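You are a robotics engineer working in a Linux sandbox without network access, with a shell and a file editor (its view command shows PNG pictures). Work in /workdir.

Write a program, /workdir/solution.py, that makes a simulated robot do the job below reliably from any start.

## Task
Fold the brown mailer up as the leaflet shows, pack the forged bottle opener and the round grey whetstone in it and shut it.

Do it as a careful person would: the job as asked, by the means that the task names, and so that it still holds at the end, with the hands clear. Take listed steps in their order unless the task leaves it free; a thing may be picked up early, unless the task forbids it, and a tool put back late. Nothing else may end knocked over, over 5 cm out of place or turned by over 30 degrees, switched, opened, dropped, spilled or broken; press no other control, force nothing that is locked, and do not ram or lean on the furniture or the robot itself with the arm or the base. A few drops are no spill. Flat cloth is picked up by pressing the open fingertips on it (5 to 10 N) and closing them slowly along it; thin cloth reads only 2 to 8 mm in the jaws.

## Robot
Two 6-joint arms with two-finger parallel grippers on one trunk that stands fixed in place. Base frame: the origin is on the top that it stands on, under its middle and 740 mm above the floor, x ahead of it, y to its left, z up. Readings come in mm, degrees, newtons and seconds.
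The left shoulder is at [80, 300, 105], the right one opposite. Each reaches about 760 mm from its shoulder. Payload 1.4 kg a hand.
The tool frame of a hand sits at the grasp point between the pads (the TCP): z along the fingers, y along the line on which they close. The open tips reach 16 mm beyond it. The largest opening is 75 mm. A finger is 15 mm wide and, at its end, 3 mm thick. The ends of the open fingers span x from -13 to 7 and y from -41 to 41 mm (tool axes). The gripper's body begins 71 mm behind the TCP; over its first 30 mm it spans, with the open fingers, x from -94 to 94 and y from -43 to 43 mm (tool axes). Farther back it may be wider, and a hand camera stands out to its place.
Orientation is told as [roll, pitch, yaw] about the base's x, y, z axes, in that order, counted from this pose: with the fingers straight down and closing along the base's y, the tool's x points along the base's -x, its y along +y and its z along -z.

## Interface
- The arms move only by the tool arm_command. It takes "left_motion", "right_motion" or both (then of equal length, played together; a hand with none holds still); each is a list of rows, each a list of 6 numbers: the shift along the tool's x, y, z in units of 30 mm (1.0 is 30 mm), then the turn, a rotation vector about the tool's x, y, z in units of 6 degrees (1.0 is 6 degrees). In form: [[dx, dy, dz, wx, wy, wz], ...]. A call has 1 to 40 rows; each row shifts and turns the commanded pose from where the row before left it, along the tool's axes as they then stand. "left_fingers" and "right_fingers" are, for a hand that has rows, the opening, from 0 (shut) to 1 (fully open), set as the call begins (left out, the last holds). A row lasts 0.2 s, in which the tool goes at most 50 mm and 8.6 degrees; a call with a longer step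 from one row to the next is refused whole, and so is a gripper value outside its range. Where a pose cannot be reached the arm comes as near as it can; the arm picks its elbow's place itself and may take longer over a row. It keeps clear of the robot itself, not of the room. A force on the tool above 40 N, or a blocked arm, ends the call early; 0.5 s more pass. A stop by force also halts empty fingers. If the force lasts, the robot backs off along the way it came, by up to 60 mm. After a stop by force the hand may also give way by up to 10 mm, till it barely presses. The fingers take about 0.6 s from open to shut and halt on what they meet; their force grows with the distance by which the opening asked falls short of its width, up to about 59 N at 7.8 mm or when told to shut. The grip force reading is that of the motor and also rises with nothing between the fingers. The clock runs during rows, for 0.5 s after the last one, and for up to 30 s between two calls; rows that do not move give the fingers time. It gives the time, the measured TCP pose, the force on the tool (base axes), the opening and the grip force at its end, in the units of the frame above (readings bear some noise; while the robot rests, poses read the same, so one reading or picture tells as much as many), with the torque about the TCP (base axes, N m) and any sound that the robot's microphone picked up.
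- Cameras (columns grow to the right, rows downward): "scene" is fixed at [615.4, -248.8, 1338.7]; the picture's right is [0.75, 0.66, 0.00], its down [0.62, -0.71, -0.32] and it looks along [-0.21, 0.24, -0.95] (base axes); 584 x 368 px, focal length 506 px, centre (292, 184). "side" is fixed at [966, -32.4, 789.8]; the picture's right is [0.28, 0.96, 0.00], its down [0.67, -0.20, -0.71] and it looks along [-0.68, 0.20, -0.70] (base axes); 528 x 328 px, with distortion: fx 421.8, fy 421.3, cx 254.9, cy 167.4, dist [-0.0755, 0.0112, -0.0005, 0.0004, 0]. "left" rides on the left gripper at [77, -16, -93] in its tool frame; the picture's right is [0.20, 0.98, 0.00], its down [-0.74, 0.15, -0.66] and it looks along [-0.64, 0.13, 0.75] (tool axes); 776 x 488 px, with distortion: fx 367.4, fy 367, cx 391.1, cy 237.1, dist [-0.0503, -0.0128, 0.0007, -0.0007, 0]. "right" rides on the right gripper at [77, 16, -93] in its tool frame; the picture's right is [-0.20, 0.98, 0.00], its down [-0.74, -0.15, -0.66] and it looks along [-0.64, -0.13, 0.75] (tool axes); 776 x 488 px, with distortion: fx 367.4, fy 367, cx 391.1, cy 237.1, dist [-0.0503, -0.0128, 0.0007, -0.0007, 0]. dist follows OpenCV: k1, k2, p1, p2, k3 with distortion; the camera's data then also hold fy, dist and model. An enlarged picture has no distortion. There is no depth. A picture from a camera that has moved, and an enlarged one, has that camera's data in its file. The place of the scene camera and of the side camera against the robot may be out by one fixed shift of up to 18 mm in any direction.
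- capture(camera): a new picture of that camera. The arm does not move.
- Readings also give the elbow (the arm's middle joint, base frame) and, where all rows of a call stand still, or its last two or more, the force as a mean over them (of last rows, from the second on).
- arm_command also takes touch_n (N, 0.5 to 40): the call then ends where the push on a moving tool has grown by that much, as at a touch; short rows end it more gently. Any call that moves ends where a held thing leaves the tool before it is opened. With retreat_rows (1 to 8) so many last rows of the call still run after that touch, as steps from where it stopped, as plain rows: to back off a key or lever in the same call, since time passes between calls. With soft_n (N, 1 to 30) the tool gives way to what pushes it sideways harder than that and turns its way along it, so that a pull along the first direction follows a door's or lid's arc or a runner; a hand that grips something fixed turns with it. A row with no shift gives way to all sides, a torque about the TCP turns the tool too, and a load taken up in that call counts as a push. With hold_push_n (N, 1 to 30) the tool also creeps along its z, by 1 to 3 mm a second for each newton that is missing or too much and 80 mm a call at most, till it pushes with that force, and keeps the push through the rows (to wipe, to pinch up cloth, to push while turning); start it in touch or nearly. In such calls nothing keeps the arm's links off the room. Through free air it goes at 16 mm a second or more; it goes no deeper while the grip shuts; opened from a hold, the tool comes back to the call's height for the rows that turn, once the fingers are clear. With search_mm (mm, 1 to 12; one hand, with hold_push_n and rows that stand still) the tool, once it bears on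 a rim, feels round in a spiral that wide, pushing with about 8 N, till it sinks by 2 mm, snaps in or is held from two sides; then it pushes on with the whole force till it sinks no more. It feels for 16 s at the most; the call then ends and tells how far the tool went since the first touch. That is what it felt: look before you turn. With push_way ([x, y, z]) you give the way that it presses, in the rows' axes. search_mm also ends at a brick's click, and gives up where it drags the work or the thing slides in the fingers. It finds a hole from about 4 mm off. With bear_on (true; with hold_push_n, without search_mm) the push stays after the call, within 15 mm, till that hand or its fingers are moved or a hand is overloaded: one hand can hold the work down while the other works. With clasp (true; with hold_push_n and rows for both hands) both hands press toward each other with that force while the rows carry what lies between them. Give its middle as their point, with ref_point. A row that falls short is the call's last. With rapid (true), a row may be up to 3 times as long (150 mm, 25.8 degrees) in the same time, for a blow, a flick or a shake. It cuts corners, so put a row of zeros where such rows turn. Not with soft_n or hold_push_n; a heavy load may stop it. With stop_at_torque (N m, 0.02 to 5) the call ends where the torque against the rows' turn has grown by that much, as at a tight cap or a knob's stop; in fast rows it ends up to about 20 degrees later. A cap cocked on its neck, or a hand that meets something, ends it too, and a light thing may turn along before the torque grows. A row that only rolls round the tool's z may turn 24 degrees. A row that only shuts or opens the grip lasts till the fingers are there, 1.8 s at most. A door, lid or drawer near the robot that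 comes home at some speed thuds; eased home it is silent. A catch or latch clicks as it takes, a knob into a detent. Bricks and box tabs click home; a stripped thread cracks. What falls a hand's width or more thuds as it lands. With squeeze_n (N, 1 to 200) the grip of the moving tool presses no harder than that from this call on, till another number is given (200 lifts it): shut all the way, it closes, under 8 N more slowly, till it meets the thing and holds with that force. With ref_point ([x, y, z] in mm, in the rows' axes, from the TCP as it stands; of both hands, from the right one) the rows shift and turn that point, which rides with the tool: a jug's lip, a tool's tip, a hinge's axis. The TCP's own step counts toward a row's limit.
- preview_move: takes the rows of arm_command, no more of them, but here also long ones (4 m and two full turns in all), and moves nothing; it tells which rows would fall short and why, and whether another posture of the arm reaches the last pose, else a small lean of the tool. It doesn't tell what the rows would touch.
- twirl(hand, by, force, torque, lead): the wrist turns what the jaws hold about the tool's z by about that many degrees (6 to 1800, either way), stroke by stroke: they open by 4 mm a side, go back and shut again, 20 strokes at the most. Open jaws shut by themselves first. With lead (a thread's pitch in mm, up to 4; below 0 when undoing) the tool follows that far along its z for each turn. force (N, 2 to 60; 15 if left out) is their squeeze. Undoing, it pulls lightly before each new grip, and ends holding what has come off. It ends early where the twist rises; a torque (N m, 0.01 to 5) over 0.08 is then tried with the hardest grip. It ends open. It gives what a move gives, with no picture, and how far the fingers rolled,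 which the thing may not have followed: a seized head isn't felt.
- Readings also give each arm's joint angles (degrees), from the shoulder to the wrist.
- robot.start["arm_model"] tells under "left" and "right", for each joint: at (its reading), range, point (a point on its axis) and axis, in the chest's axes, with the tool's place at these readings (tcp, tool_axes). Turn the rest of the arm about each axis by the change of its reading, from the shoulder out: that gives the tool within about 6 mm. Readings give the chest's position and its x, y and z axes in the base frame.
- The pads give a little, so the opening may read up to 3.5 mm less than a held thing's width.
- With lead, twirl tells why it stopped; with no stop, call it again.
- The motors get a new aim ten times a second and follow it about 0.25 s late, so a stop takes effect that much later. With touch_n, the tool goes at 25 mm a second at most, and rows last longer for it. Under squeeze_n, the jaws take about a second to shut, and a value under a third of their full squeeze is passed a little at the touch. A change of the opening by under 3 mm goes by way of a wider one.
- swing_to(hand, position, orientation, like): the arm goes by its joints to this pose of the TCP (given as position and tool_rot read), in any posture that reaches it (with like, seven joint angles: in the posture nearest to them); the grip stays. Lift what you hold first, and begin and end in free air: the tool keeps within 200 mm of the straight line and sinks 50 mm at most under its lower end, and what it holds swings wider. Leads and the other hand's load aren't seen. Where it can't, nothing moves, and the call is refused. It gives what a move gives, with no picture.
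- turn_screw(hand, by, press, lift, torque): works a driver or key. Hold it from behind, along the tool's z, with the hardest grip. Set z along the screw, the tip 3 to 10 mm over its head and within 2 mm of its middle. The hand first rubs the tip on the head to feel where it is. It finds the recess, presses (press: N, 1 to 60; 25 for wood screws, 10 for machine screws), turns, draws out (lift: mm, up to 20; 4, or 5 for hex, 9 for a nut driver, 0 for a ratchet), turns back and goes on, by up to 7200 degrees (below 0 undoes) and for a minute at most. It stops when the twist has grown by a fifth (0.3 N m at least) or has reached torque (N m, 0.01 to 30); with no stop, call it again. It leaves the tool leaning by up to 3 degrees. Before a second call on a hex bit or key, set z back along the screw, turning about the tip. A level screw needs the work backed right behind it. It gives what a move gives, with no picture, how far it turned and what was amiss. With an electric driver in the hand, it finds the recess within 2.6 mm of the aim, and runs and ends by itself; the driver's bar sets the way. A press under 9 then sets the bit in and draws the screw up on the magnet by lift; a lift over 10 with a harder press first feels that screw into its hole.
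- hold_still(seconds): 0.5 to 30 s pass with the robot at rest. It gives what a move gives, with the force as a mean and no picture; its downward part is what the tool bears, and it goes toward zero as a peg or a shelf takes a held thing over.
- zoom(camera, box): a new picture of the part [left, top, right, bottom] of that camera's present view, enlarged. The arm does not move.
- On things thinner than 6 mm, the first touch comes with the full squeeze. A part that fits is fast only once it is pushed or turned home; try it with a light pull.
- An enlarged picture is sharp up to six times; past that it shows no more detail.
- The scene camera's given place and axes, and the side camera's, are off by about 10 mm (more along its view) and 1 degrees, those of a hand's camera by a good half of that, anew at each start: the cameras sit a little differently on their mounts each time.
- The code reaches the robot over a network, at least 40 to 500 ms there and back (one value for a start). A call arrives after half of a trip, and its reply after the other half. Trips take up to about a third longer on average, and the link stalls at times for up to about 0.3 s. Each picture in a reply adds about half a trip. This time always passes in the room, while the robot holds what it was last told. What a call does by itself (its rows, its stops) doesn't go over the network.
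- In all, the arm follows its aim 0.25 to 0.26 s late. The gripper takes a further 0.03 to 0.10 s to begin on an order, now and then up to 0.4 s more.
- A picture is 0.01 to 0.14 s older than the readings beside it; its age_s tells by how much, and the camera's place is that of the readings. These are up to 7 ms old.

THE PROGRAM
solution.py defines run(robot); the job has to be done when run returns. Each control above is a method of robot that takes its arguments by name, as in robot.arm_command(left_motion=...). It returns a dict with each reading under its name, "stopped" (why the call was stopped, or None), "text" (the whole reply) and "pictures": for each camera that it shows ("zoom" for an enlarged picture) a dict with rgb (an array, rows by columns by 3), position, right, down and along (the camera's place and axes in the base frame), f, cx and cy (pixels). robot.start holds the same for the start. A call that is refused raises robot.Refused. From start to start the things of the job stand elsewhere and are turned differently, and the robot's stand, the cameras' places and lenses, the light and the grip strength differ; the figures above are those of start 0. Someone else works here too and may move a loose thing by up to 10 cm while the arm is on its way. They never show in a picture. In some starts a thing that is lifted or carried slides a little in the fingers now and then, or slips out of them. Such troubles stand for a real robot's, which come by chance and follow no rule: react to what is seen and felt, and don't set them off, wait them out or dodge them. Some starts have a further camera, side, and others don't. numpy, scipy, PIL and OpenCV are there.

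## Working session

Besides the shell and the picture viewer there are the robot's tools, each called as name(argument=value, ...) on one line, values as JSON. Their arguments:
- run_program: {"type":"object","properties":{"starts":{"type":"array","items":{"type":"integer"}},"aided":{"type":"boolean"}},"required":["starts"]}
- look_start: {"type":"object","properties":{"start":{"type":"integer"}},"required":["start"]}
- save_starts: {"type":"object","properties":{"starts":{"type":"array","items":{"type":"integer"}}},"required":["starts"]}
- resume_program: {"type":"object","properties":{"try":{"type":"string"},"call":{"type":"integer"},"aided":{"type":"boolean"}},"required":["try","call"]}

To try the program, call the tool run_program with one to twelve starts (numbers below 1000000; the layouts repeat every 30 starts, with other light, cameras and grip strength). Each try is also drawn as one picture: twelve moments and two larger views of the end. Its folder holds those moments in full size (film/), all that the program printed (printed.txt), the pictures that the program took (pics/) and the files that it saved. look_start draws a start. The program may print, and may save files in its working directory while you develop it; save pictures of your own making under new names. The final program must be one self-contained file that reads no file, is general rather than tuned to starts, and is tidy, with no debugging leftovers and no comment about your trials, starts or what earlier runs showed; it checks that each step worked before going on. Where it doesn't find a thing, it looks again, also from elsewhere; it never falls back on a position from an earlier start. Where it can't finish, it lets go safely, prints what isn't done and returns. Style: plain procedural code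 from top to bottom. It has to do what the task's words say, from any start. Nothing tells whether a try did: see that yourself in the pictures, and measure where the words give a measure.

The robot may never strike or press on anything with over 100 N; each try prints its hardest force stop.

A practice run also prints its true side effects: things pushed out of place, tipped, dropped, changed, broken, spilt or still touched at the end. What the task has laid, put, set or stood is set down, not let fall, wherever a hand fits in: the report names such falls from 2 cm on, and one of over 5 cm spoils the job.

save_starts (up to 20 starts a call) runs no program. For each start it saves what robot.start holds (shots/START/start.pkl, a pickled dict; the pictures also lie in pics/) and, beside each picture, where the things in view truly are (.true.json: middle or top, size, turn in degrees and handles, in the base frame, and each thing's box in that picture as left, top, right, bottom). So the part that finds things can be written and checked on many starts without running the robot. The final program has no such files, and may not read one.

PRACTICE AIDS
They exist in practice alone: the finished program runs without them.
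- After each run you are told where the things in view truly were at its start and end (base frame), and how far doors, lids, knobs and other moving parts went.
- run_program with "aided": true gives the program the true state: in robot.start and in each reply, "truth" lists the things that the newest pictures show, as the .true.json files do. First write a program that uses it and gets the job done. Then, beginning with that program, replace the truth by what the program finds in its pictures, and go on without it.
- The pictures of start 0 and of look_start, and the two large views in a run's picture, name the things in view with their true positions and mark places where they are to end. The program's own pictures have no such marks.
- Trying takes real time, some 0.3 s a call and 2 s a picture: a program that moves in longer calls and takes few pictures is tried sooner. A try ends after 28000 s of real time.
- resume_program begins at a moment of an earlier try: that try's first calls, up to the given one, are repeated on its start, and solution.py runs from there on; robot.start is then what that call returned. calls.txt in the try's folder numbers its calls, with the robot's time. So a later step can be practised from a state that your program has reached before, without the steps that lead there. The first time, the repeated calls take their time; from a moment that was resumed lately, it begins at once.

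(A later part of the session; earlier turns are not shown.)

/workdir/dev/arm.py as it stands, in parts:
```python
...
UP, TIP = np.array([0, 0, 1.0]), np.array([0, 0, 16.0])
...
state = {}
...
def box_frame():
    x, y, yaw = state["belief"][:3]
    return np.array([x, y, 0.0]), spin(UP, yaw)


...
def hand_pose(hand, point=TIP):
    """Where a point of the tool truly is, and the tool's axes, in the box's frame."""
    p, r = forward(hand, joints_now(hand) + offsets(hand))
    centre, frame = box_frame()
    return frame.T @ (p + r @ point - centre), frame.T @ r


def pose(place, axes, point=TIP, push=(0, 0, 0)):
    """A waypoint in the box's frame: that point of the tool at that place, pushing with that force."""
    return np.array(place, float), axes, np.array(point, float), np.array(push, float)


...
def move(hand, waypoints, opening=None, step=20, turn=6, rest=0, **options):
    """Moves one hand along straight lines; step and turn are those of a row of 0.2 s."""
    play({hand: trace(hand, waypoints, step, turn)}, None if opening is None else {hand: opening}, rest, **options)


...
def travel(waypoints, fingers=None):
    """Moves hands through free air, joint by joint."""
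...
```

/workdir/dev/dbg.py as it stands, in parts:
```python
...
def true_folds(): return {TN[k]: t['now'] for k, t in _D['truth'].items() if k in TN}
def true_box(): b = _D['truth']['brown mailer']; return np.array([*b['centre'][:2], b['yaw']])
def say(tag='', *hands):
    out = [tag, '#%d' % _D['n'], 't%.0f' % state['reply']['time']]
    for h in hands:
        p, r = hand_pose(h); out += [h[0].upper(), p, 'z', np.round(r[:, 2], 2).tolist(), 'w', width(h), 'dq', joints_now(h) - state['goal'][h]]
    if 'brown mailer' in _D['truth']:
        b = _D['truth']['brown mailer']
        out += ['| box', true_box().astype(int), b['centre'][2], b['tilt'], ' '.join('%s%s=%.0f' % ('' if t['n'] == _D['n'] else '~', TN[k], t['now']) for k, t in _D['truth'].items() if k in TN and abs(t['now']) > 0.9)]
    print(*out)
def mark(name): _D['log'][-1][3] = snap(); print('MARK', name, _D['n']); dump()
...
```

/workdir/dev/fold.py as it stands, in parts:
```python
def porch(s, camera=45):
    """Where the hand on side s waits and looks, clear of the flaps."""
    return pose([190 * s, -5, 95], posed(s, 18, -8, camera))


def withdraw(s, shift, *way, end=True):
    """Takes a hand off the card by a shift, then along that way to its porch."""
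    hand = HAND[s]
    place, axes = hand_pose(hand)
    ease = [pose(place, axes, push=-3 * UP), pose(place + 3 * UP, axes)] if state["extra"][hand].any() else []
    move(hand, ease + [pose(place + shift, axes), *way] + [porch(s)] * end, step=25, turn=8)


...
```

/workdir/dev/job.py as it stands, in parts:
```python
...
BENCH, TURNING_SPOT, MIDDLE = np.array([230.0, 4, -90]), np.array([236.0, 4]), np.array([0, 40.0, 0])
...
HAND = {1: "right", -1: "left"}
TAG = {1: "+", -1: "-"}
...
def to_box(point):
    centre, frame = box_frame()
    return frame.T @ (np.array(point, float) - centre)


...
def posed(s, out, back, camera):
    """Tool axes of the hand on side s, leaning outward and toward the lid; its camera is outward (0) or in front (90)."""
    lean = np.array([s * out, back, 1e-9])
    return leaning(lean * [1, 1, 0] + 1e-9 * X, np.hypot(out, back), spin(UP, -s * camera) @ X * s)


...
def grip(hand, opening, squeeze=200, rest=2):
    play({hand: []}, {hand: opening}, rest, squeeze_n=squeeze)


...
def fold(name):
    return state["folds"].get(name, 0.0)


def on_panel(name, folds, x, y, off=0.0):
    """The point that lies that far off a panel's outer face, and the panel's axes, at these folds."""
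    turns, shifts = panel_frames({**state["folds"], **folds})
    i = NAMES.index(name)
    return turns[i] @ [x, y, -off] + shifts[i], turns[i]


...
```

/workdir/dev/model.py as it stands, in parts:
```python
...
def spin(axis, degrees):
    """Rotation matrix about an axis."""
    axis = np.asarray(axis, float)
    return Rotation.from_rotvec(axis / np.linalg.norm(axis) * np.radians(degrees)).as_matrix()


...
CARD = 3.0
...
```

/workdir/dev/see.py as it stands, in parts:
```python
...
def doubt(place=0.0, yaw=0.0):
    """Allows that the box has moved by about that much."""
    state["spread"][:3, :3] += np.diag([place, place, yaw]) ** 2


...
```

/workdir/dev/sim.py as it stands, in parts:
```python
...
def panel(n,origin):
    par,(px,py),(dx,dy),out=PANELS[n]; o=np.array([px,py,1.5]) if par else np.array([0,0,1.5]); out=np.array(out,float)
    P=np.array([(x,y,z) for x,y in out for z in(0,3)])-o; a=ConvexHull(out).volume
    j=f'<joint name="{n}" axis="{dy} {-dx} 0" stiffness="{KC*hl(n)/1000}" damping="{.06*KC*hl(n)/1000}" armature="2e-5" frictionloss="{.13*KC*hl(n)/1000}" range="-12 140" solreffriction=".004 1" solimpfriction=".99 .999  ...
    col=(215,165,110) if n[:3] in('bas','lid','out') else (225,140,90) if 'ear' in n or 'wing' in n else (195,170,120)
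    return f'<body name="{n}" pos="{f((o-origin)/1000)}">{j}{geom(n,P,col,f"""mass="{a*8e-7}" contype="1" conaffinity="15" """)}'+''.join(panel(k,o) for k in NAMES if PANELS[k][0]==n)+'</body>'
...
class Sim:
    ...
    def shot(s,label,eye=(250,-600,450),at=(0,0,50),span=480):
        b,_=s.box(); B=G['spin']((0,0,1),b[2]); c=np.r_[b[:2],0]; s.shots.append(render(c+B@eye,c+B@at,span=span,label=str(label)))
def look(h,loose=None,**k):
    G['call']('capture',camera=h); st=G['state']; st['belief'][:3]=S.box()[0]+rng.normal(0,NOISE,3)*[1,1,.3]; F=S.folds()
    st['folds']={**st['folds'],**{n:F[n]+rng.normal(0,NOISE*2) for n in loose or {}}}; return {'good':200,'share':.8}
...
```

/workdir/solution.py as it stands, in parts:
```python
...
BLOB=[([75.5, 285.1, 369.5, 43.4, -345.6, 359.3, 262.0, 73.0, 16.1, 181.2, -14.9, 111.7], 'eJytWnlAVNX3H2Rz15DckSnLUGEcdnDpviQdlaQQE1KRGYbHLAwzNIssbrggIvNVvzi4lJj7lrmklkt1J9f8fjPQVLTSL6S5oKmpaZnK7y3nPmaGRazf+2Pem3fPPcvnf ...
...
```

```bash
cd /workdir; cat >> dev/fold.py <<'E'


def on_wall(s, angle=90.0, tip=0.0, shift=0.0, press=0.0, away=0.0):
    """The hand on side s with the front wall between its fingers; the mailer tipped toward that side, or shifted."""
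    axes = spin(X, 90 - angle) @ posed(s, 33, 0, 0)
    place = on_panel("front", {"front": angle}, 42 * s, -84.5, -CARD / 2)[0] - away * axes[:, 2]
    edge, turn = X * 99 * s, spin(s * Y, tip)
    return pose(edge + turn @ (place - edge) + shift * X, turn @ axes, push=-press * UP)


def grasp_wall(s):
    """Takes the front wall between the fingers of the hand on side s and holds it upright."""
    hand = HAND[s]
    move(hand, [pose([110 * s, -60, 120], posed(s, 30, -8, 10)), on_wall(s, fold("front"), away=58)], 36, step=25, turn=8)
    doubt(3, 1.5)
    look(hand, {"front": 8})
    move(hand, [on_wall(s, fold("front"))], step=10)
    grip(hand, 0)
    move(hand, [on_wall(s, press=3)], step=10); say("holding", hand)
    state["folds"]["front"] = 90


def shift_mailer(s, shift):
    """The hand that holds the front wall slides the mailer along its length."""
    move(HAND[s], [on_wall(s, shift=shift, press=1)], step=12)
    state["belief"][:2] += (hand_pose(HAND[s])[0][0] - on_wall(s)[0][0]) * box_frame()[1][:2, 0]
    doubt(4, 2)


def roll_side(s):
    """Raises an outer side wall and rolls its inner wall over the ears."""
    hand, tag = HAND[s], TAG[s]

    def finger(outer, curl, out, front, opening=0.0, push=0.0, off=2.0):
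        folds = {"outer" + tag: outer, "top" + tag: curl / 2, "inner" + tag: curl / 2}
        place, panel = on_panel("inner" + tag, folds, 199 * s, 3, off)
        axes = posed(s, out, -front, 90)
        return pose(place, axes, TIP + Y * np.sign(-s * axes[0, 1]) * opening / 2, push * panel[:, 2])

    grasp_wall(-s)
    shift_mailer(-s, -s * 50 - to_box([*BENCH[:2], 0])[0] * -1)
    move(hand, [pose([245 * s, 8, 75], posed(s, 48, 0, 90))], 0, step=25, turn=8)
    look(hand, {"back": 5}); say("shifted", hand)
    move(HAND[-s], [on_wall(-s, tip=20)], turn=4); say("tipped", HAND[-s])
    move(hand, [pose([232 * s, 8, 58], posed(s, 50, 0, 90)), finger(26, 2, 50, 0)], step=12); shot("under", (0, -500, 200))
    move(HAND[-s], [on_wall(-s), on_wall(-s, press=16)], turn=4); say("lowered", hand)
    move(hand, [finger(*row, push=1) for row in ((36, 4, 50, 0), (48, 8, 46, 3), (60, 12, 42, 6), (75, 16, 36, 10), (90, 24, 30, 14))], step=10); say("upright", hand); shot("upright", (0, -500, 200))
    for row in ((90, 46, 26, 17, 18), (90, 70, 22, 20, 38), (90, 92, 18, 22, 54), (90, 116, 15, 24, 54)):
        move(hand, [finger(*row, push=1.5)], row[4], step=8); say("over", hand)
    shot("over", (0, -500, 200)); mark("over" + tag)
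    grip(HAND[-s], 30)
    move(HAND[-s], [on_wall(-s, away=70), porch(-s)], step=25, turn=8); say("let go", hand)
    for row in ((90, 132, 10, 24, 42), (90, 146, 5, 24, 32), (90, 160, 2, 24, 23), (90, 172, 0, 24, 15), (90, 181, 0, 24, 0)):
        move(hand, [finger(*row, off=0)], row[4], step=8, rest=1, squeeze_n=20); say("pinch", hand)
    shot("pinched", (0, -500, 200)); mark("pinched" + tag)
    grip(hand, 26)
    withdraw(s, [0, -20, 70], end=False); say("side", hand)
    state["folds"].update({name + tag: 90 for name in ("outer", "top", "inner", "front ear", "back ear")}, front=86, back=84)
    look(hand, {"front": 6, "back": 6}); shot("side", (0, -500, 300))
    move(hand, [porch(s)], step=25, turn=8)
E
cat > dev/e20.py <<'E'
def trial():
    if not BLOB:
        state['belief'][:3]=true_box(); state['folds']=true_folds()
        travel({HAND[s]:[porch(s)] for s in HAND})
    for s in (1, -1):
        roll_side(s); mark('side' + TAG[s])
E
sed -i 's/range="-12 140"/range="-12 {160 if "ear" in n or "wing" in n else 140}"/' dev/sim.py; sed -i "s/{160 if \"ear\" in n or \"wing\" in n else 140}/{160 if n[-4:-1] in (\"ear\",\"ing\") else 140}/" dev/sim.py
python3 dev/build.py e20; MT=.27 python3 dev/sim.py 245 4 -90 front=82 back=84 front_ear=84 back_ear=80 | cut -c1-260
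```

```text
holding #6 t12 L [-41.5 -50.2  33.5] z [0.55, 0.01, -0.84] w 2.7 dq [-0.   0.   0.1 -0.5  0.5  0. ] | box [247   3 -89] 1 0 front=89 back=76 front ear+=82 back ear+=78 front ear-=82 back ear-=78
shifted #9 t16 R [245.5  10.3  74.9] z [-0.74, -0.01, -0.67] w 0 dq [ 0.  -0.  -0.   0.   0.1 -0. ] | box [245  53 -90] 2 0 ~front=90 ~back=75 ~lid=-1 ~front ear+=81 ~back ear+=77 ~front ear-=81 ~back ear-=77
tipped #10 t19 L [-58.  -51.7  50. ] z [0.79, 0.0, -0.61] w 2.7 dq [ 0.   0.  -0.   0.1  0.6  0. ] | box [246  62 -90] 33 19 front=90 back=75 lid=-1 front ear+=81 back ear+=77 outer-=19 front ear-=81 back ear-=77
lowered #12 t23 R [190.4   3.   42.7] z [-0.76, 0.0, -0.65] w 0 dq [ 0.  -0.   0.1 -0.1  0.3  0. ] | box [243  52 -90] 1 0 front=90 back=74 lid=-2 outer+=19 top+=12 inner+=11 front ear+=83 back ear+=76 outer-=5 front ear-=80 back ear-=76
upright #13 t27 R [86.4  2.6 99.3] z [-0.49, 0.23, -0.84] w 0 dq [-0.   0.1  0.1  0.   0.  -0.1] | box [243  53 -90] 1 0 front=90 back=73 lid=-2 outer+=84 top+=23 inner+=15 front ear+=89 back ear+=88 outer-=4 front ear-=80 back ear-=76
over #14 t28 R [78.7  2.5 90.3] z [-0.44, 0.28, -0.85] w 18.0 dq [ 0.1  0.1 -0.  -0.3 -0.6  0.1] | box [243  53 -90] 1 0 front=90 back=73 lid=-2 outer+=83 top+=33 inner+=27 front ear+=89 back ear+=87 outer-=4 front ear-=80 back ear-=76
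over #15 t30 R [77.8  3.4 78.4] z [-0.38, 0.33, -0.86] w 38.0 dq [ 0.1 -0.4 -0.3  0.  -0.5  0.1] | box [243  53 -90] 1 0 front=90 back=73 lid=-2 outer+=79 top+=48 inner+=36 front ear+=89 back ear+=86 outer-=3 front ear-=79 back ear-=75
over #16 t31 R [78.1  4.4 74.3] z [-0.34, 0.38, -0.86] w 53.9 dq [ 0.2 -1.7 -1.   0.4 -0.8  0.1] | box [243  54 -90] 1 0 front=90 back=73 lid=-2 outer+=68 top+=71 inner+=37 front ear+=88 back ear+=82 outer-=3 front ear-=79 back ear-=75
over #17 t33 R [76.3  6.7 73.3] z [-0.31, 0.43, -0.85] w 53.8 dq [ 0.3 -3.  -2.3  1.3 -0.6 -0.2] | box [244  54 -90] 1 0 front=90 back=74 lid=-2 outer+=68 top+=74 inner+=34 front ear+=88 back ear+=82 outer-=3 front ear-=79 back ear-=75
MARK over+ 17
let go #19 t39 R [97.2  2.9 37.8] z [-0.2, 0.4, -0.89] w 54.0 dq [-0.   0.4  0.5  1.6  1.5 -0.3] | box [238  87 -88] 1 0 front=78 back=75 lid=-4 outer+=29 top+=45 inner+=21 front ear+=83 back ear+=75 front ear-=70 back ear-=75
pinch #20 t41 R [87.1  3.4 37.3] z [-0.16, 0.4, -0.9] w 42.0 dq [-0.  -0.   0.   0.3  0.1 -0. ] | box [239  96 -88] 1 0 front=77 back=74 lid=-4 outer+=32 top+=44 inner+=20 front ear+=83 back ear+=75 front ear-=71 back ear-=75
pinch #21 t44 R [87.   3.3 33.2] z [-0.08, 0.41, -0.91] w 32.0 dq [ 0.  0. -0.  0.  0.  0.] | box [239 102 -88] 1 0 front=77 back=74 lid=-3 outer+=33 top+=43 inner+=19 front ear+=82 back ear+=75 front ear-=71 back ear-=74
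pinch #22 t47 R [89.7  3.1 29.1] z [-0.03, 0.41, -0.91] w 23.0 dq [ 0.  0. -0.  0.  0.  0.] | box [240 105 -89] 1 0 front=76 back=73 lid=-3 outer+=33 top+=42 inner+=19 front ear+=82 back ear+=75 front ear-=72 back ear-=74
pinch #23 t49 R [90.3  3.5 29.4] z [-0.01, 0.41, -0.91] w 15.2 dq [ 0.1 -0.3 -0.3 -0.1 -0.1  0. ] | box [240 106 -89] 1 0 front=76 back=73 lid=-3 outer+=33 top+=46 inner+=18 front ear+=81 back ear+=75 front ear-=72 back ear-=74
pinch #24 t52 R [85.8  6.9 34. ] z [-0.02, 0.43, -0.9] w 7.8 dq [ 0.1 -0.7 -0.9  0.1  0.6  0.7] | box [249 111 -91] 1 0 front=76 back=70 lid=-3 outer+=35 top+=55 inner+=4 front ear+=81 back ear+=75 front ear-=73 back ear-=74
MARK pinched+ 24
side #26 t56 R [ 89.7 -16.1  95.7] z [-0.0, 0.41, -0.91] w 26.0 dq [-0.   0.   0.  -0.1 -0.  -0. ] | box [249 112 -91] 1 0 front=76 back=70 lid=-3 outer+=31 top+=44 inner+=10 front ear+=80 back ear+=74 front ear-=73 back ear-=74
MARK side+ 28
holding #33 t68 R [ 41.6 -50.7  33. ] z [-0.54, 0.01, -0.84] w 2.8 dq [ 0.   0.1  0.  -0.3  0.5  0. ] | box [251 112 -91] 1 0 front=89 back=72 lid=-3 outer+=33 top+=38 inner+=12 front ear+=84 back ear+=74 front ear-=75 back ear-=74
shifted #36 t74 L [-245.2    8.3   74.9] z [0.74, -0.0, -0.67] w 0 dq [ 0.  -0.  -0.   0.   0.1 -0.1] | box [245 -46 -91] 1 0 ~front=90 ~back=73 ~lid=-3 ~outer+=34 ~top+=38 ~inner+=13 ~front ear+=85 ~back ear+=74 ~front ear-=75 ~back ear-=73
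tipped #37 t76 R [ 58.6 -52.   49.5] z [-0.79, 0.01, -0.61] w 2.8 dq [ 0.   0.  -0.   0.3  0.6  0. ] | box [245 -54 -91] 33 19 front=90 back=73 lid=-3 outer+=34 top+=38 inner+=13 front ear+=85 back ear+=74 front ear-=75 back ear-=73
lowered #39 t81 L [-189.7    2.9   43.4] z [0.77, 0.0, -0.64] w 0 dq [ 0.  -0.   0.1 -0.2 -0.   0. ] | box [245 -44 -91] 1 0 front=90 back=73 lid=-3 outer+=34 top+=38 inner+=14 front ear+=85 back ear+=73 outer-=14 top-=19 inner-=15 front ear-=77 back ear-=73
upright #40 t85 L [-85.4   2.5 100. ] z [0.5, 0.23, -0.84] w 0 dq [ 0.   0.1  0.1 -0.1 -0.2 -0. ] | box [245 -46 -91] 1 0 front=90 back=73 lid=-3 outer+=34 top+=38 inner+=14 front ear+=85 back ear+=73 outer-=80 top-=27 inner-=20 front ear-=89 back ear-=86
over #41 t86 L [-78.7   2.2  90. ] z [0.44, 0.28, -0.85] w 18.0 dq [ 0.1  0.1  0.  -0.3 -0.6  0.1] | box [245 -47 -91] 1 0 front=90 back=73 lid=-3 outer+=34 top+=38 inner+=14 front ear+=85 back ear+=73 outer-=78 top-=37 inner-=31 front ear-=89 back ear-=85
over #42 t87 L [-79.3   5.1  77. ] z [0.37, 0.34, -0.86] w 38.0 dq [ 0.  -0.2 -0.2 -0.1 -0.   0. ] | box [247 -48 -92] 1 0 front=90 back=71 lid=-3 outer+=34 top+=38 inner+=14 front ear+=85 back ear+=73 outer-=73 top-=55 inner-=38 front ear-=89 back ear-=83
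over #43 t89 L [-91.5  13.5  63.6] z [0.27, 0.41, -0.87] w 54.1 dq [-0.4 -0.6 -0.4  0.6  2.8 -0.5] | box [251 -53 -93] 1 0 front=89 back=78 lid=-3 outer+=34 top+=38 inner+=14 front ear+=84 back ear+=73 outer-=44 top-=76 inner-=40 front ear-=86 back ear-=76
over #44 t90 L [-105.6   12.5   42. ] z [0.17, 0.44, -0.88] w 54.2 dq [-0.8 -0.2  0.2  2.   4.3 -1.4] | box [251 -55 -93] 1 0 front=89 back=77 lid=-3 outer+=34 top+=38 inner+=14 front ear+=84 back ear+=73 outer-=18 top-=83 inner-=47 front ear-=84 back ear-=77
MARK over- 44
let go #46 t96 L [-97.1   2.   37.5] z [0.2, 0.4, -0.89] w 54.0 dq [-0.   0.4  0.6  1.5  1.5 -0.3] | box [239 -85 -93] 1 0 front=79 back=73 lid=-3 outer+=30 top+=34 inner+=11 front ear+=83 back ear+=73 outer-=29 top-=40 inner-=22 front ear-=83 back ear-=76
pinch #47 t99 L [-87.    3.2  37.2] z [0.16, 0.4, -0.9] w 42.0 dq [ 0.  -0.   0.   0.3  0.1 -0. ] | box [240 -90 -93] 1 0 front=78 back=73 lid=-3 outer+=31 top+=34 inner+=12 front ear+=82 back ear+=73 outer-=31 top-=40 inner-=21 front ear-=82 back ear-=76
pinch #48 t101 L [-87.    3.3  33.2] z [0.08, 0.41, -0.91] w 32.0 dq [ 0.  0. -0.  0.  0.  0.] | box [240 -96 -93] 1 0 front=77 back=73 lid=-3 outer+=32 top+=35 inner+=12 front ear+=82 back ear+=73 outer-=32 top-=39 inner-=20 front ear-=82 back ear-=76
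pinch #49 t104 L [-89.7   3.1  29.1] z [0.03, 0.41, -0.91] w 23.0 dq [ 0.  0. -0.  0.  0.  0.] | box [241 -99 -93] 1 0 front=77 back=73 lid=-3 outer+=32 top+=35 inner+=12 front ear+=81 back ear+=73 outer-=32 top-=38 inner-=20 front ear-=81 back ear-=75
pinch #50 t106 L [-91.3   3.1  28.5] z [0.01, 0.41, -0.91] w 15.1 dq [ 0.1 -0.2 -0.2  0.  -0.1  0.1] | box [ 241 -100  -93] 1 0 front=76 back=75 lid=-3 outer+=32 top+=35 inner+=13 front ear+=81 back ear+=73 outer-=30 top-=40 inner-=20 front ear-=81 back ear-=7
pinch #51 t109 L [-85.7   7.7  31.4] z [0.02, 0.43, -0.9] w 4.5 dq [ 0.  -0.4 -0.6 -0.5  0.5  0.6] | box [ 251 -109  -90] 1 0 front=76 back=74 lid=-3 outer+=33 top+=36 inner+=13 front ear+=81 back ear+=73 outer-=29 top-=61 inner-=1 front ear-=81 back ear-=75
MARK pinched- 51
side #53 t113 L [-90.  -17.1  95.4] z [0.0, 0.41, -0.91] w 26.0 dq [-0.   0.   0.  -0.1 -0.  -0. ] | box [ 249 -109  -90] 1 0 front=76 back=75 lid=-3 outer+=33 top+=36 inner+=13 front ear+=80 back ear+=73 outer-=28 top-=41 inner-=13 front ear-=80 back ear-=75
MARK side- 55
 sim 116 s, real 14 s
```

```bash
cd /workdir; ls; ls dev; wc -l dev/*.py; cat dev/build.py; cat dev/logs.sh
```

```text
dev
pics
runs
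shots
solution.py
start0
tmp
an.py
arm.py
build.py
clear.py
dbg.py
dry.py
e1.py
e10.py
e11.py
e12.py
e13.py
e14.py
e15.py
e16.py
e17.py
e18.py
e19.py
e2.py
e20.py
e3.py
e4.py
e5.py
e6.py
e7.py
e8.py
e9.py
find.py
fit.py
fold.py
job.py
kin.py
last.sh
lib0.py
logs.sh
model.py
opt.py
rep.py
see.py
selfc.py
selffit.py
sheet.py
sim.py
util.py
vt.py
    12 dev/an.py
   227 dev/arm.py
    28 dev/build.py
    34 dev/clear.py
    51 dev/dbg.py
    29 dev/dry.py
    22 dev/e1.py
    16 dev/e10.py
     4 dev/e11.py
     7 dev/e12.py
    15 dev/e13.py
    45 dev/e14.py
    26 dev/e15.py
     6 dev/e16.py
     5 dev/e17.py
    20 dev/e18.py
    11 dev/e19.py
    17 dev/e2.py
     6 dev/e20.py
    17 dev/e3.py
    30 dev/e4.py
    15 dev/e5.py
    13 dev/e6.py
    16 dev/e7.py
    21 dev/e8.py
    17 dev/e9.py
    77 dev/find.py
   100 dev/fit.py
   180 dev/fold.py
   212 dev/job.py
    24 dev/kin.py
    98 dev/lib0.py
   133 dev/model.py
    37 dev/opt.py
    12 dev/rep.py
   124 dev/see.py
    20 dev/selfc.py
    48 dev/selffit.py
     9 dev/sheet.py
   142 dev/sim.py
    27 dev/util.py
    24 dev/vt.py
  1977 total
"""build.py EXPERIMENT [RUN:CALL|RUN:MARK ...]: assembles a development solution.py"""
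import sys,base64,zlib,os,pickle,glob,re
parts=['model','fit','arm','see']+[p for p in('find','job','fold','pack') if os.path.exists(f'/workdir/dev/{p}.py')]+['dbg',sys.argv[1]]
s=''.join(open(f'/workdir/dev/{p}.py').read() for p in parts); B=[]
for a in sys.argv[2:]:
    r,c=a.split(':')
    for d in sorted(glob.glob(f'/workdir/runs/{int(r):03d}_*' if r.isdigit() else '/workdir/runs/'+r)):
        m=[c] if c.isdigit() else re.findall(r'MARK %s (\d+)'%c,open(d+'/log.txt').read())
        if not m: continue
        L=[l for l in pickle.load(open(d+'/log.pkl','rb')) if l[0]<=int(m[-1])]; T={}
        for l in L:
            for t in l[2].get('truth') or []: T[t['name'].replace('brown mailer ','')]=dict(t,n=l[0])
        R=L[-1][3]['reply']; print(os.path.basename(d),'call',L[-1][0],L[-1][1])
        B.append((list(map(float,[*R['left_elbow'],*R['right_elbow'],*R['left_position'],*R['right_position']])),base64.b64encode(zlib.compress(pickle.dumps((L[-1][0],L[-1][3],T)))).decode()))
s+='\nBLOB=%r\n'%B
s+='''
def run(robot):
    try:
        if BLOB:
            R=robot.start; k=np.r_[R['left_elbow'],R['right_elbow'],R['left_position'],R['right_position']] if 'left_elbow' in R else 0
            restore(robot,min(BLOB,key=lambda b:np.abs(np.array(b[0])-k).sum())[1])
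        else: begin(robot); _note(robot.start)
        trial()
    except Exception:
        import traceback; print(traceback.format_exc()[-700:])
    dump()
'''
open('/workdir/solution.py','w').write(s)
#!/bin/bash
# logs.sh [PATTERN]: logs of the newest run number
n=$(ls /workdir/runs | tail -1 | cut -c1-3); for d in /workdir/runs/${n}_*; do echo "== $(basename $d)"; grep -E "${1:-.}" $d/log.txt | cut -c1-${W:-230}; done; date +%T
```

```bash
cd /workdir; cat dev/model.py dev/arm.py
```

```text
import numpy as np
import cv2
from scipy.optimize import least_squares
from scipy.spatial.transform import Rotation


def spin(axis, degrees):
    """Rotation matrix about an axis."""
    axis = np.asarray(axis, float)
    return Rotation.from_rotvec(axis / np.linalg.norm(axis) * np.radians(degrees)).as_matrix()


def unit(v):
    v = np.asarray(v, float)
    return v / np.linalg.norm(v)


def mirrored(half):
    """A whole outline from its half on the +x side."""
    return half + [(-x, y) for x, y in reversed(half)]


# The mailer's cut, lying flat: x along the box, y toward the lid. A panel has a
# parent, a point on its crease, the way it lies from that crease, and an outline.
CARD = 3.0
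PANELS = {
    "base": (None, (0, 0), (0, 1), mirrored([(98.3, -52.5), (98.3, 52.5)])),
    "front": ("base", (0, -52.5), (0, -1), mirrored([(95.2, -111.1), (95.2, -52.5)])),
    "back": ("base", (0, 52.5), (0, 1), mirrored([(95.2, 52.5), (95.2, 111.4)])),
    "lid": ("back", (0, 111.4), (0, 1), mirrored([(87.6, 111.4), (87.6, 213.3)])),
    "tuck": ("lid", (0, 213.3), (0, 1), mirrored(
        [(82.4, 213.3), (82.4, 245), (80.4, 254), (74.5, 261.5), (61.5, 265.5)])),
}
EAR = [(95.2, 55.5), (139.7, 55.8), (142.9, 58.9), (142.9, 93.2), (118.2, 107.5), (95.2, 109)]
for tag, sx in (("+", 1), ("-", -1)):
    for name, parent, crease, outline in (
            ("front ear", "front", 95.2, [(x, -y) for x, y in reversed(EAR)]),
            ("back ear", "back", 95.2, EAR),
            ("outer", "base", 98.3, [(98.3, -53.4), (157.4, -53.5), (157.4, 53.5), (98.3, 53.4)]),
            ("top", "outer" + tag, 157.4, [(157.4, -49.6), (164.1, -49.3), (164.1, 49.3), (157.4, 49.6)]),
            ("inner", "top" + tag, 164.1, [(164.1, -49.3), (220.5, -46.5), (220.5, 46.5), (164.1, 49.3)]),
            ("wing", "lid", 87.6, [(87.6, 114), (96.5, 115.3), (111.4, 124.2), (124.8, 138.6),
                                   (136.6, 157.1), (136.7, 188.3), (87.6, 206.1)])):
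        PANELS[name + tag] = (parent, (sx * crease, 0), (sx, 0), [(sx * x, y) for x, y in outline][::sx])
NAMES = list(PANELS)
SLOTS = [[(sx * 89.2, sy * 16.5), (sx * 94, sy * 16.5), (sx * 94, sy * 38.5), (sx * 89.2, sy * 38.5)][::-sx * sy]
         for sx in (1, -1) for sy in (1, -1)]
NOTCH = [(-10.8 * np.cos(a), -111.1 + 10.8 * np.sin(a)) for a in np.linspace(0.1, np.pi - 0.1, 6)]


def panel_frames(folds):
    """Each panel's turn and shift from the flat cut, for fold angles in degrees."""
    turns, shifts = np.tile(np.eye(3), (len(NAMES), 1, 1)), np.zeros((len(NAMES), 3))
    for i, name in enumerate(NAMES[1:], 1):
        parent, (px, py), (dx, dy), _ = PANELS[name]
        j, a = NAMES.index(parent), np.radians(folds.get(name, 0.0))
        k = np.array([[0, 0, -dx], [0, 0, -dy], [dx, dy, 0.0]])
        turn = np.eye(3) + np.sin(a) * k + (1 - np.cos(a)) * k @ k
        pivot = np.array([px, py, CARD / 2])
        turns[i], shifts[i] = turns[j] @ turn, shifts[j] + turns[j] @ (pivot - turn @ pivot)
    return turns, shifts


def inside(name, xy, margin=0.0):
    """Which flat points lie within a panel's outline."""
    a = np.array(PANELS[name][3], float)
    e = np.roll(a, -1, 0) - a
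    n = np.stack([e[:, 1], -e[:, 0]], 1) / np.linalg.norm(e, axis=1)[:, None]
    return np.all(xy @ n.T - np.sum(a * n, 1) < margin, axis=-1)


def edge_samples(step):
    """Points along cut edges and creases: panel, place, outward normal, panel beyond a crease or -1."""
    rows = []
    loops = [(i, PANELS[name][3] + PANELS[name][3][:1]) for i, name in enumerate(NAMES)]
    loops += [(0, slot + slot[:1]) for slot in SLOTS] + [(1, NOTCH)]
    for i, loop in loops:
        for a, b in zip(np.array(loop[:-1], float), np.array(loop[1:], float)):
            length = np.linalg.norm(b - a)
            normal = np.array([b[1] - a[1], a[0] - b[0]]) / length
            count = int(round(length / step))
            for t in (np.arange(count) + 0.5) / max(count, 1):
                p = a + t * (b - a)
                beyond = [j for j, other in enumerate(NAMES) if j != i and inside(other, p + 0.7 * normal)]
                if NAMES[i] == "front" and loop is not NOTCH and p[1] < -110 and abs(p[0]) < 12:
                    continue
                if beyond and PANELS[NAMES[beyond[0]]][0] != NAMES[i]:
                    continue
                rows.append((i, *p, *normal, beyond[0] if beyond else -1))
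    rows = np.array(rows)
    return rows[:, 0].astype(int), rows[:, 1:3], rows[:, 3:5], rows[:, 5].astype(int)


def project(pic, points):
    """Pixels of points, and their depths."""
    d = (np.asarray(points, float) - pic["position"]) @ np.stack([pic["right"], pic["down"], pic["along"]], 1)
    z = np.maximum(d[..., 2], 1e-3)
    x, y = d[..., 0] / z, d[..., 1] / z
    if "dist" in pic:
        k1, k2, p1, p2, k3 = pic["dist"]
        r2 = np.minimum(x * x + y * y, 2.2)
        k = 1 + r2 * (k1 + r2 * (k2 + r2 * k3))
        x, y = x * k + 2 * p1 * x * y + p2 * (r2 + 2 * x * x), y * k + p1 * (r2 + 2 * y * y) + 2 * p2 * x * y
    return np.stack([pic["cx"] + pic["f"] * x, pic["cy"] + pic.get("fy", pic["f"]) * y], -1), d[..., 2]


def rays(pic, pixels):
    """Directions in which pixels look."""
    k = np.array([[pic["f"], 0, pic["cx"]], [0, pic.get("fy", pic["f"]), pic["cy"]], [0, 0, 1]], float)
    xy = cv2.undistortPoints(np.asarray(pixels, float).reshape(-1, 1, 2), k, np.asarray(pic.get("dist", np.zeros(5)), float))[:, 0]
    return xy[:, :1] * pic["right"] + xy[:, 1:] * pic["down"] + pic["along"]


def moved(pic, turn, shift, about):
    """The picture with its camera turned about a point and shifted."""
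    out = dict(pic)
    out["position"] = about + turn @ (pic["position"] - about) + shift
    for key in ("right", "down", "along"):
        out[key] = turn @ pic[key]
    return out


def sample(image, uv):
    """Values of an image at pixels of any shape."""
    flat = uv.reshape(-1, uv.shape[-2], 2).astype(np.float32)
    out = cv2.remap(image, flat[..., 0], flat[..., 1], cv2.INTER_LINEAR, borderMode=cv2.BORDER_REPLICATE)
    return out.reshape(uv.shape[:-1] + image.shape[2:])


def tint(rgb):
    """Log brightness and two log colour ratios."""
    g = np.log(rgb.astype(np.float32) + 6)
    return np.stack([g.mean(-1), g[..., 0] - g[..., 1], g[..., 1] - g[..., 2]], -1)


# The arms: joint ranges, stiffness (N mm per radian) and link lengths.
SIDE = {"left": 1, "right": -1}
RANGE = np.array([[-148, 173], [-88, 118], [2, 175], [-88, 88], [2, 178], [-118, 118]], float)
STIFFNESS = np.array([80, 80, 80, 10, 10, 10]) * 1e3
UPPER, FORE, FORE_BEND, WRIST, TOOL = 264.0, 252.24, np.radians(13.76), 74.0, np.array([44.1, 0, 165.9])
UP, TIP = np.array([0, 0, 1.0]), np.array([0, 0, 16.0])
FINGER = [(16, -5, 5, 0, 2.5), (0, -13, 7, 0, 4.5), (-10, -24, 7, 0, 6.5), (-20, -35, 7, 0, 10),
          (-35, -52, 8, 0, 16.5), (-57, -85, 10, 0, 26)]
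state = {}


def about(i, angle):
    """Rotation about the x, y or z axis, in radians."""
    m, j, k = np.eye(3), (i + 1) % 3, (i + 2) % 3
    m[j, j] = m[k, k] = np.cos(angle)
    m[k, j], m[j, k] = np.sin(angle), -np.sin(angle)
    return m


def turn_of(matrix):
    """Rotation vector in degrees."""
    return np.degrees(Rotation.from_matrix(matrix).as_rotvec())


def forward(hand, joints):
    """Place and axes of the TCP."""
    s, q = SIDE[hand], np.radians(joints)
    a, b, c = q[1], q[1] + q[2] - FORE_BEND, q[1] + q[2] + q[3]
    swing = about(2, -s * q[0])
    wrist = swing @ [20 + UPPER * np.sin(a) + FORE * np.sin(b) + WRIST * np.sin(c), 0,
                     UPPER * np.cos(a) + FORE * np.cos(b) + WRIST * np.cos(c)] + [60, 300 * s, 105]
    axes = swing @ about(1, c) @ about(0, -s * (q[4] - np.pi / 2)) @ about(2, -s * q[5])
    return wrist + axes @ TOOL, axes


def inverse(hand, place, axes):
    """Joint angles for a pose of the TCP, and by how much they stay within reach."""
    s = SIDE[hand]
    w = place - axes @ TOOL - [60, 300 * s, 105]
    swing = np.arctan2(w[1], w[0])
    m = about(2, -swing) @ axes
    pitch = np.arctan2(m[0, 2], m[2, 2]) % (2 * np.pi)
    r, z = np.hypot(w[0], w[1]) - 20 - WRIST * np.sin(pitch), w[2] - WRIST * np.cos(pitch)
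    bend = np.arccos(np.clip((r * r + z * z - UPPER ** 2 - FORE ** 2) / (2 * UPPER * FORE), -1, 1))
    lift = np.arctan2(r, z) - np.arctan2(FORE * np.sin(bend), UPPER + FORE * np.cos(bend))
    q = np.degrees([-s * swing, lift, bend + FORE_BEND, pitch - lift - bend - FORE_BEND,
                    np.pi / 2 - s * np.arcsin(np.clip(-m[1, 2], -1, 1)), -s * np.arctan2(m[1, 0], m[1, 1])])
    return q, min(np.min(q - RANGE[:, 0]), np.min(RANGE[:, 1] - q), UPPER + FORE - np.hypot(r, z))


def jacobian(hand, joints, point):
    """Shift of a point of the tool (mm) and the tool's turn (degrees) for one degree of each joint."""
    place, axes = forward(hand, joints)
    columns = []
    for step in np.eye(6) * 0.01:
        p, r = forward(hand, joints + step)
        d = r @ axes.T
        columns.append(np.r_[p + r @ point - place - axes @ point, np.degrees([d[2, 1], d[0, 2], d[1, 0]])] / 0.01)
    return np.array(columns).T


def call(name, **arguments):
    """One call to the robot; keeps the newest readings."""
    reply = getattr(state["robot"], name)(**arguments)
    if "left_position" in reply:
        state["reply"] = reply
    return reply


def joints_read(hand):
    return np.delete(np.array(state["reply"][hand + "_joint angles"], float), 2)


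def joints_now(hand):
    """The joint readings, refined by the pose reading."""
    reply = state["reply"]
    axes = Rotation.from_euler("xyz", reply[hand + "_tool_rot"], degrees=True).as_matrix() @ np.diag([-1.0, 1, -1])
    q = joints_read(hand)
    p, r = forward(hand, q)
    slope = jacobian(hand, q, np.zeros(3))
    miss = np.r_[reply[hand + "_position"] - p, turn_of(axes @ r.T)]
    weight = np.diag([1, 1, 1, 4, 4, 4]) / 0.3 ** 2
    return q + np.linalg.solve(slope.T @ weight @ slope + np.eye(6) / 0.12 ** 2, slope.T @ weight @ miss)


def offsets(hand):
    """By how much the true joint angles differ from their readings."""
    return state["belief"][3:9] if hand == "left" else state["belief"][9:15]


def box_frame():
    x, y, yaw = state["belief"][:3]
    return np.array([x, y, 0.0]), spin(UP, yaw)


def width(hand):
    return state["reply"][hand + "_width"]


def hand_pose(hand, point=TIP):
    """Where a point of the tool truly is, and the tool's axes, in the box's frame."""
    p, r = forward(hand, joints_now(hand) + offsets(hand))
    centre, frame = box_frame()
    return frame.T @ (p + r @ point - centre), frame.T @ r


def pose(place, axes, point=TIP, push=(0, 0, 0)):
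    """A waypoint in the box's frame: that point of the tool at that place, pushing with that force."""
    return np.array(place, float), axes, np.array(point, float), np.array(push, float)


def pointing(z, x):
    """Tool axes with the fingers along z and the camera's side toward x."""
    z = unit(z)
    x = unit(np.array(x, float) - z * np.dot(x, z))
    return np.stack([x, np.cross(z, x), z], 1)


def solve(hand, waypoint):
    """Joint readings at a waypoint, the extra aim that gives its push, and the room left in reach."""
    place, axes, point, push = waypoint
    centre, frame = box_frame()
    q, room = inverse(hand, centre + frame @ (place - axes @ point), frame @ axes)
    extra = np.zeros(6)
    if push.any():
        extra = np.degrees(np.degrees(jacobian(hand, q, point)[:3].T @ (frame @ push)) / STIFFNESS)
    q = q - offsets(hand)
    return q, extra, min(room, inverse(hand, *forward(hand, q + extra))[1])


def trace(hand, waypoints, step, turn):
    """Joint goals and extra aims, one for each row, along straight lines through the waypoints."""
    p, r = forward(hand, state["goal"][hand] + offsets(hand))
    centre, frame = box_frame()
    p, r, had, out = frame.T @ (p - centre), frame.T @ r, state["extra"][hand], []
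    for place, axes, point, push in waypoints:
        start, rotation = p + r @ point, turn_of(axes @ r.T)
        extra = solve(hand, (place, axes, point, push))[1]
        count = int(np.ceil(max(np.linalg.norm(place - start) / step, np.linalg.norm(rotation) / turn,
                                np.abs(extra - had).max() / 2.5, 1)))
        for t in np.arange(1, count + 1) / count:
            between = Rotation.from_rotvec(np.radians(rotation * t)).as_matrix() @ r
            q, _, room = solve(hand, pose(start + t * (place - start), between, point))
            if room < 0:
                raise Stuck("the %s arm cannot reach its way" % hand)
            out.append((q, had + t * (extra - had)))
        p, r, had = place - axes @ point, axes, extra
    return out


def take_stock(hand):
    """Takes the measured pose as the commanded one, as the robot does at the start and after a stop."""
    q = joints_now(hand)
    state["goal"][hand], state["aim"][hand] = q, forward(hand, q)
    state["extra"][hand], state["lead"][hand] = np.zeros(6), np.zeros(6)


def play(plans, fingers=None, rest=0, **options):
    """Runs joint goals on one or both arms, leading each joint by its friction."""
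    fingers, count = fingers or {}, max(len(plan) for plan in plans.values())
    aims = {}
    for hand, plan in plans.items():
        plan = plan or [(state["goal"][hand], state["extra"][hand])]
        at, lead, aims[hand] = joints_now(hand), state["lead"][hand], []
        if state["extra"][hand].any():
            at = state["goal"][hand]
        for q, extra in plan + plan[-1:] * (max(count, 1) - len(plan)):
            moving = np.abs(q - at) > 0.1
            lead = np.where(moving, np.sign(q - at), lead)
            at = np.where(moving, q, at)
            aims[hand].append(np.clip(q + extra + lead * state["slack"][hand] + state["bias"][hand],
                                      RANGE[:, 0] + 0.5, RANGE[:, 1] - 0.5))
        state["goal"][hand], state["extra"][hand], state["lead"][hand] = *plan[-1], lead
    rows = {hand: [] for hand in plans}
    for i in range(max(count, 1)):
        ends = {hand: forward(hand, aims[hand][i]) for hand in plans}
        parts = max(int(max(np.linalg.norm(ends[h][0] - state["aim"][h][0]) / 48,
                            np.linalg.norm(turn_of(state["aim"][h][1].T @ ends[h][1])) / 8.4)) + 1 for h in plans)
        for hand in plans:
            (p, r), (p1, r1) = state["aim"][hand], ends[hand]
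            rotation = turn_of(r.T @ r1) / parts
            for _ in range(parts):
                rows[hand].append([float(v) for v in np.r_[r.T @ (p1 - p) / parts / 30, rotation / 6]])
                r = r @ Rotation.from_rotvec(np.radians(rotation)).as_matrix()
            state["aim"][hand] = ends[hand]
    for hand in plans:
        rows[hand] += [[0.0] * 6] * rest
    for first in range(0, len(rows[hand]), 40):
        arguments = {h + "_motion": rows[h][first:first + 40] for h in plans}
        arguments.update({h + "_fingers": float(np.clip(mm / 75, 0, 1)) for h, mm in fingers.items()})
        reply = call("arm_command", **arguments, **options)
        if reply["stopped"] or "out of reach" in reply["text"]:
            for hand in plans:
                take_stock(hand)
            raise Stuck("a move was stopped: %s" % (reply["stopped"] or "out of reach"))


def move(hand, waypoints, opening=None, step=20, turn=6, rest=0, **options):
    """Moves one hand along straight lines; step and turn are those of a row of 0.2 s."""
    play({hand: trace(hand, waypoints, step, turn)}, None if opening is None else {hand: opening}, rest, **options)


def swing(goals, fingers=None):
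    """Moves hands through free air to lists of joint angles."""
    plans = {}
    for hand, stations in goals.items():
        q, plans[hand] = state["goal"][hand], []
        for goal in np.array(stations, float):
            count = int(np.abs((goal - q) / [5, 5, 6, 7, 7, 8]).max()) + 2
            plans[hand] += [(q + (goal - q) * t, np.zeros(6)) for t in np.arange(1, count + 1) / count]
            q = goal
    play(plans, fingers)


def travel(waypoints, fingers=None):
    """Moves hands through free air, joint by joint."""
    goals = {hand: [solve(hand, waypoint) for waypoint in way] for hand, way in waypoints.items()}
    for hand, way in goals.items():
        if min(room for _, _, room in way) < 0:
            raise Stuck("the %s arm cannot reach its goal" % hand)
    swing({hand: [q for q, _, _ in way] for hand, way in goals.items()}, fingers)


class Stuck(Exception):
    """A step that cannot be done."""
```

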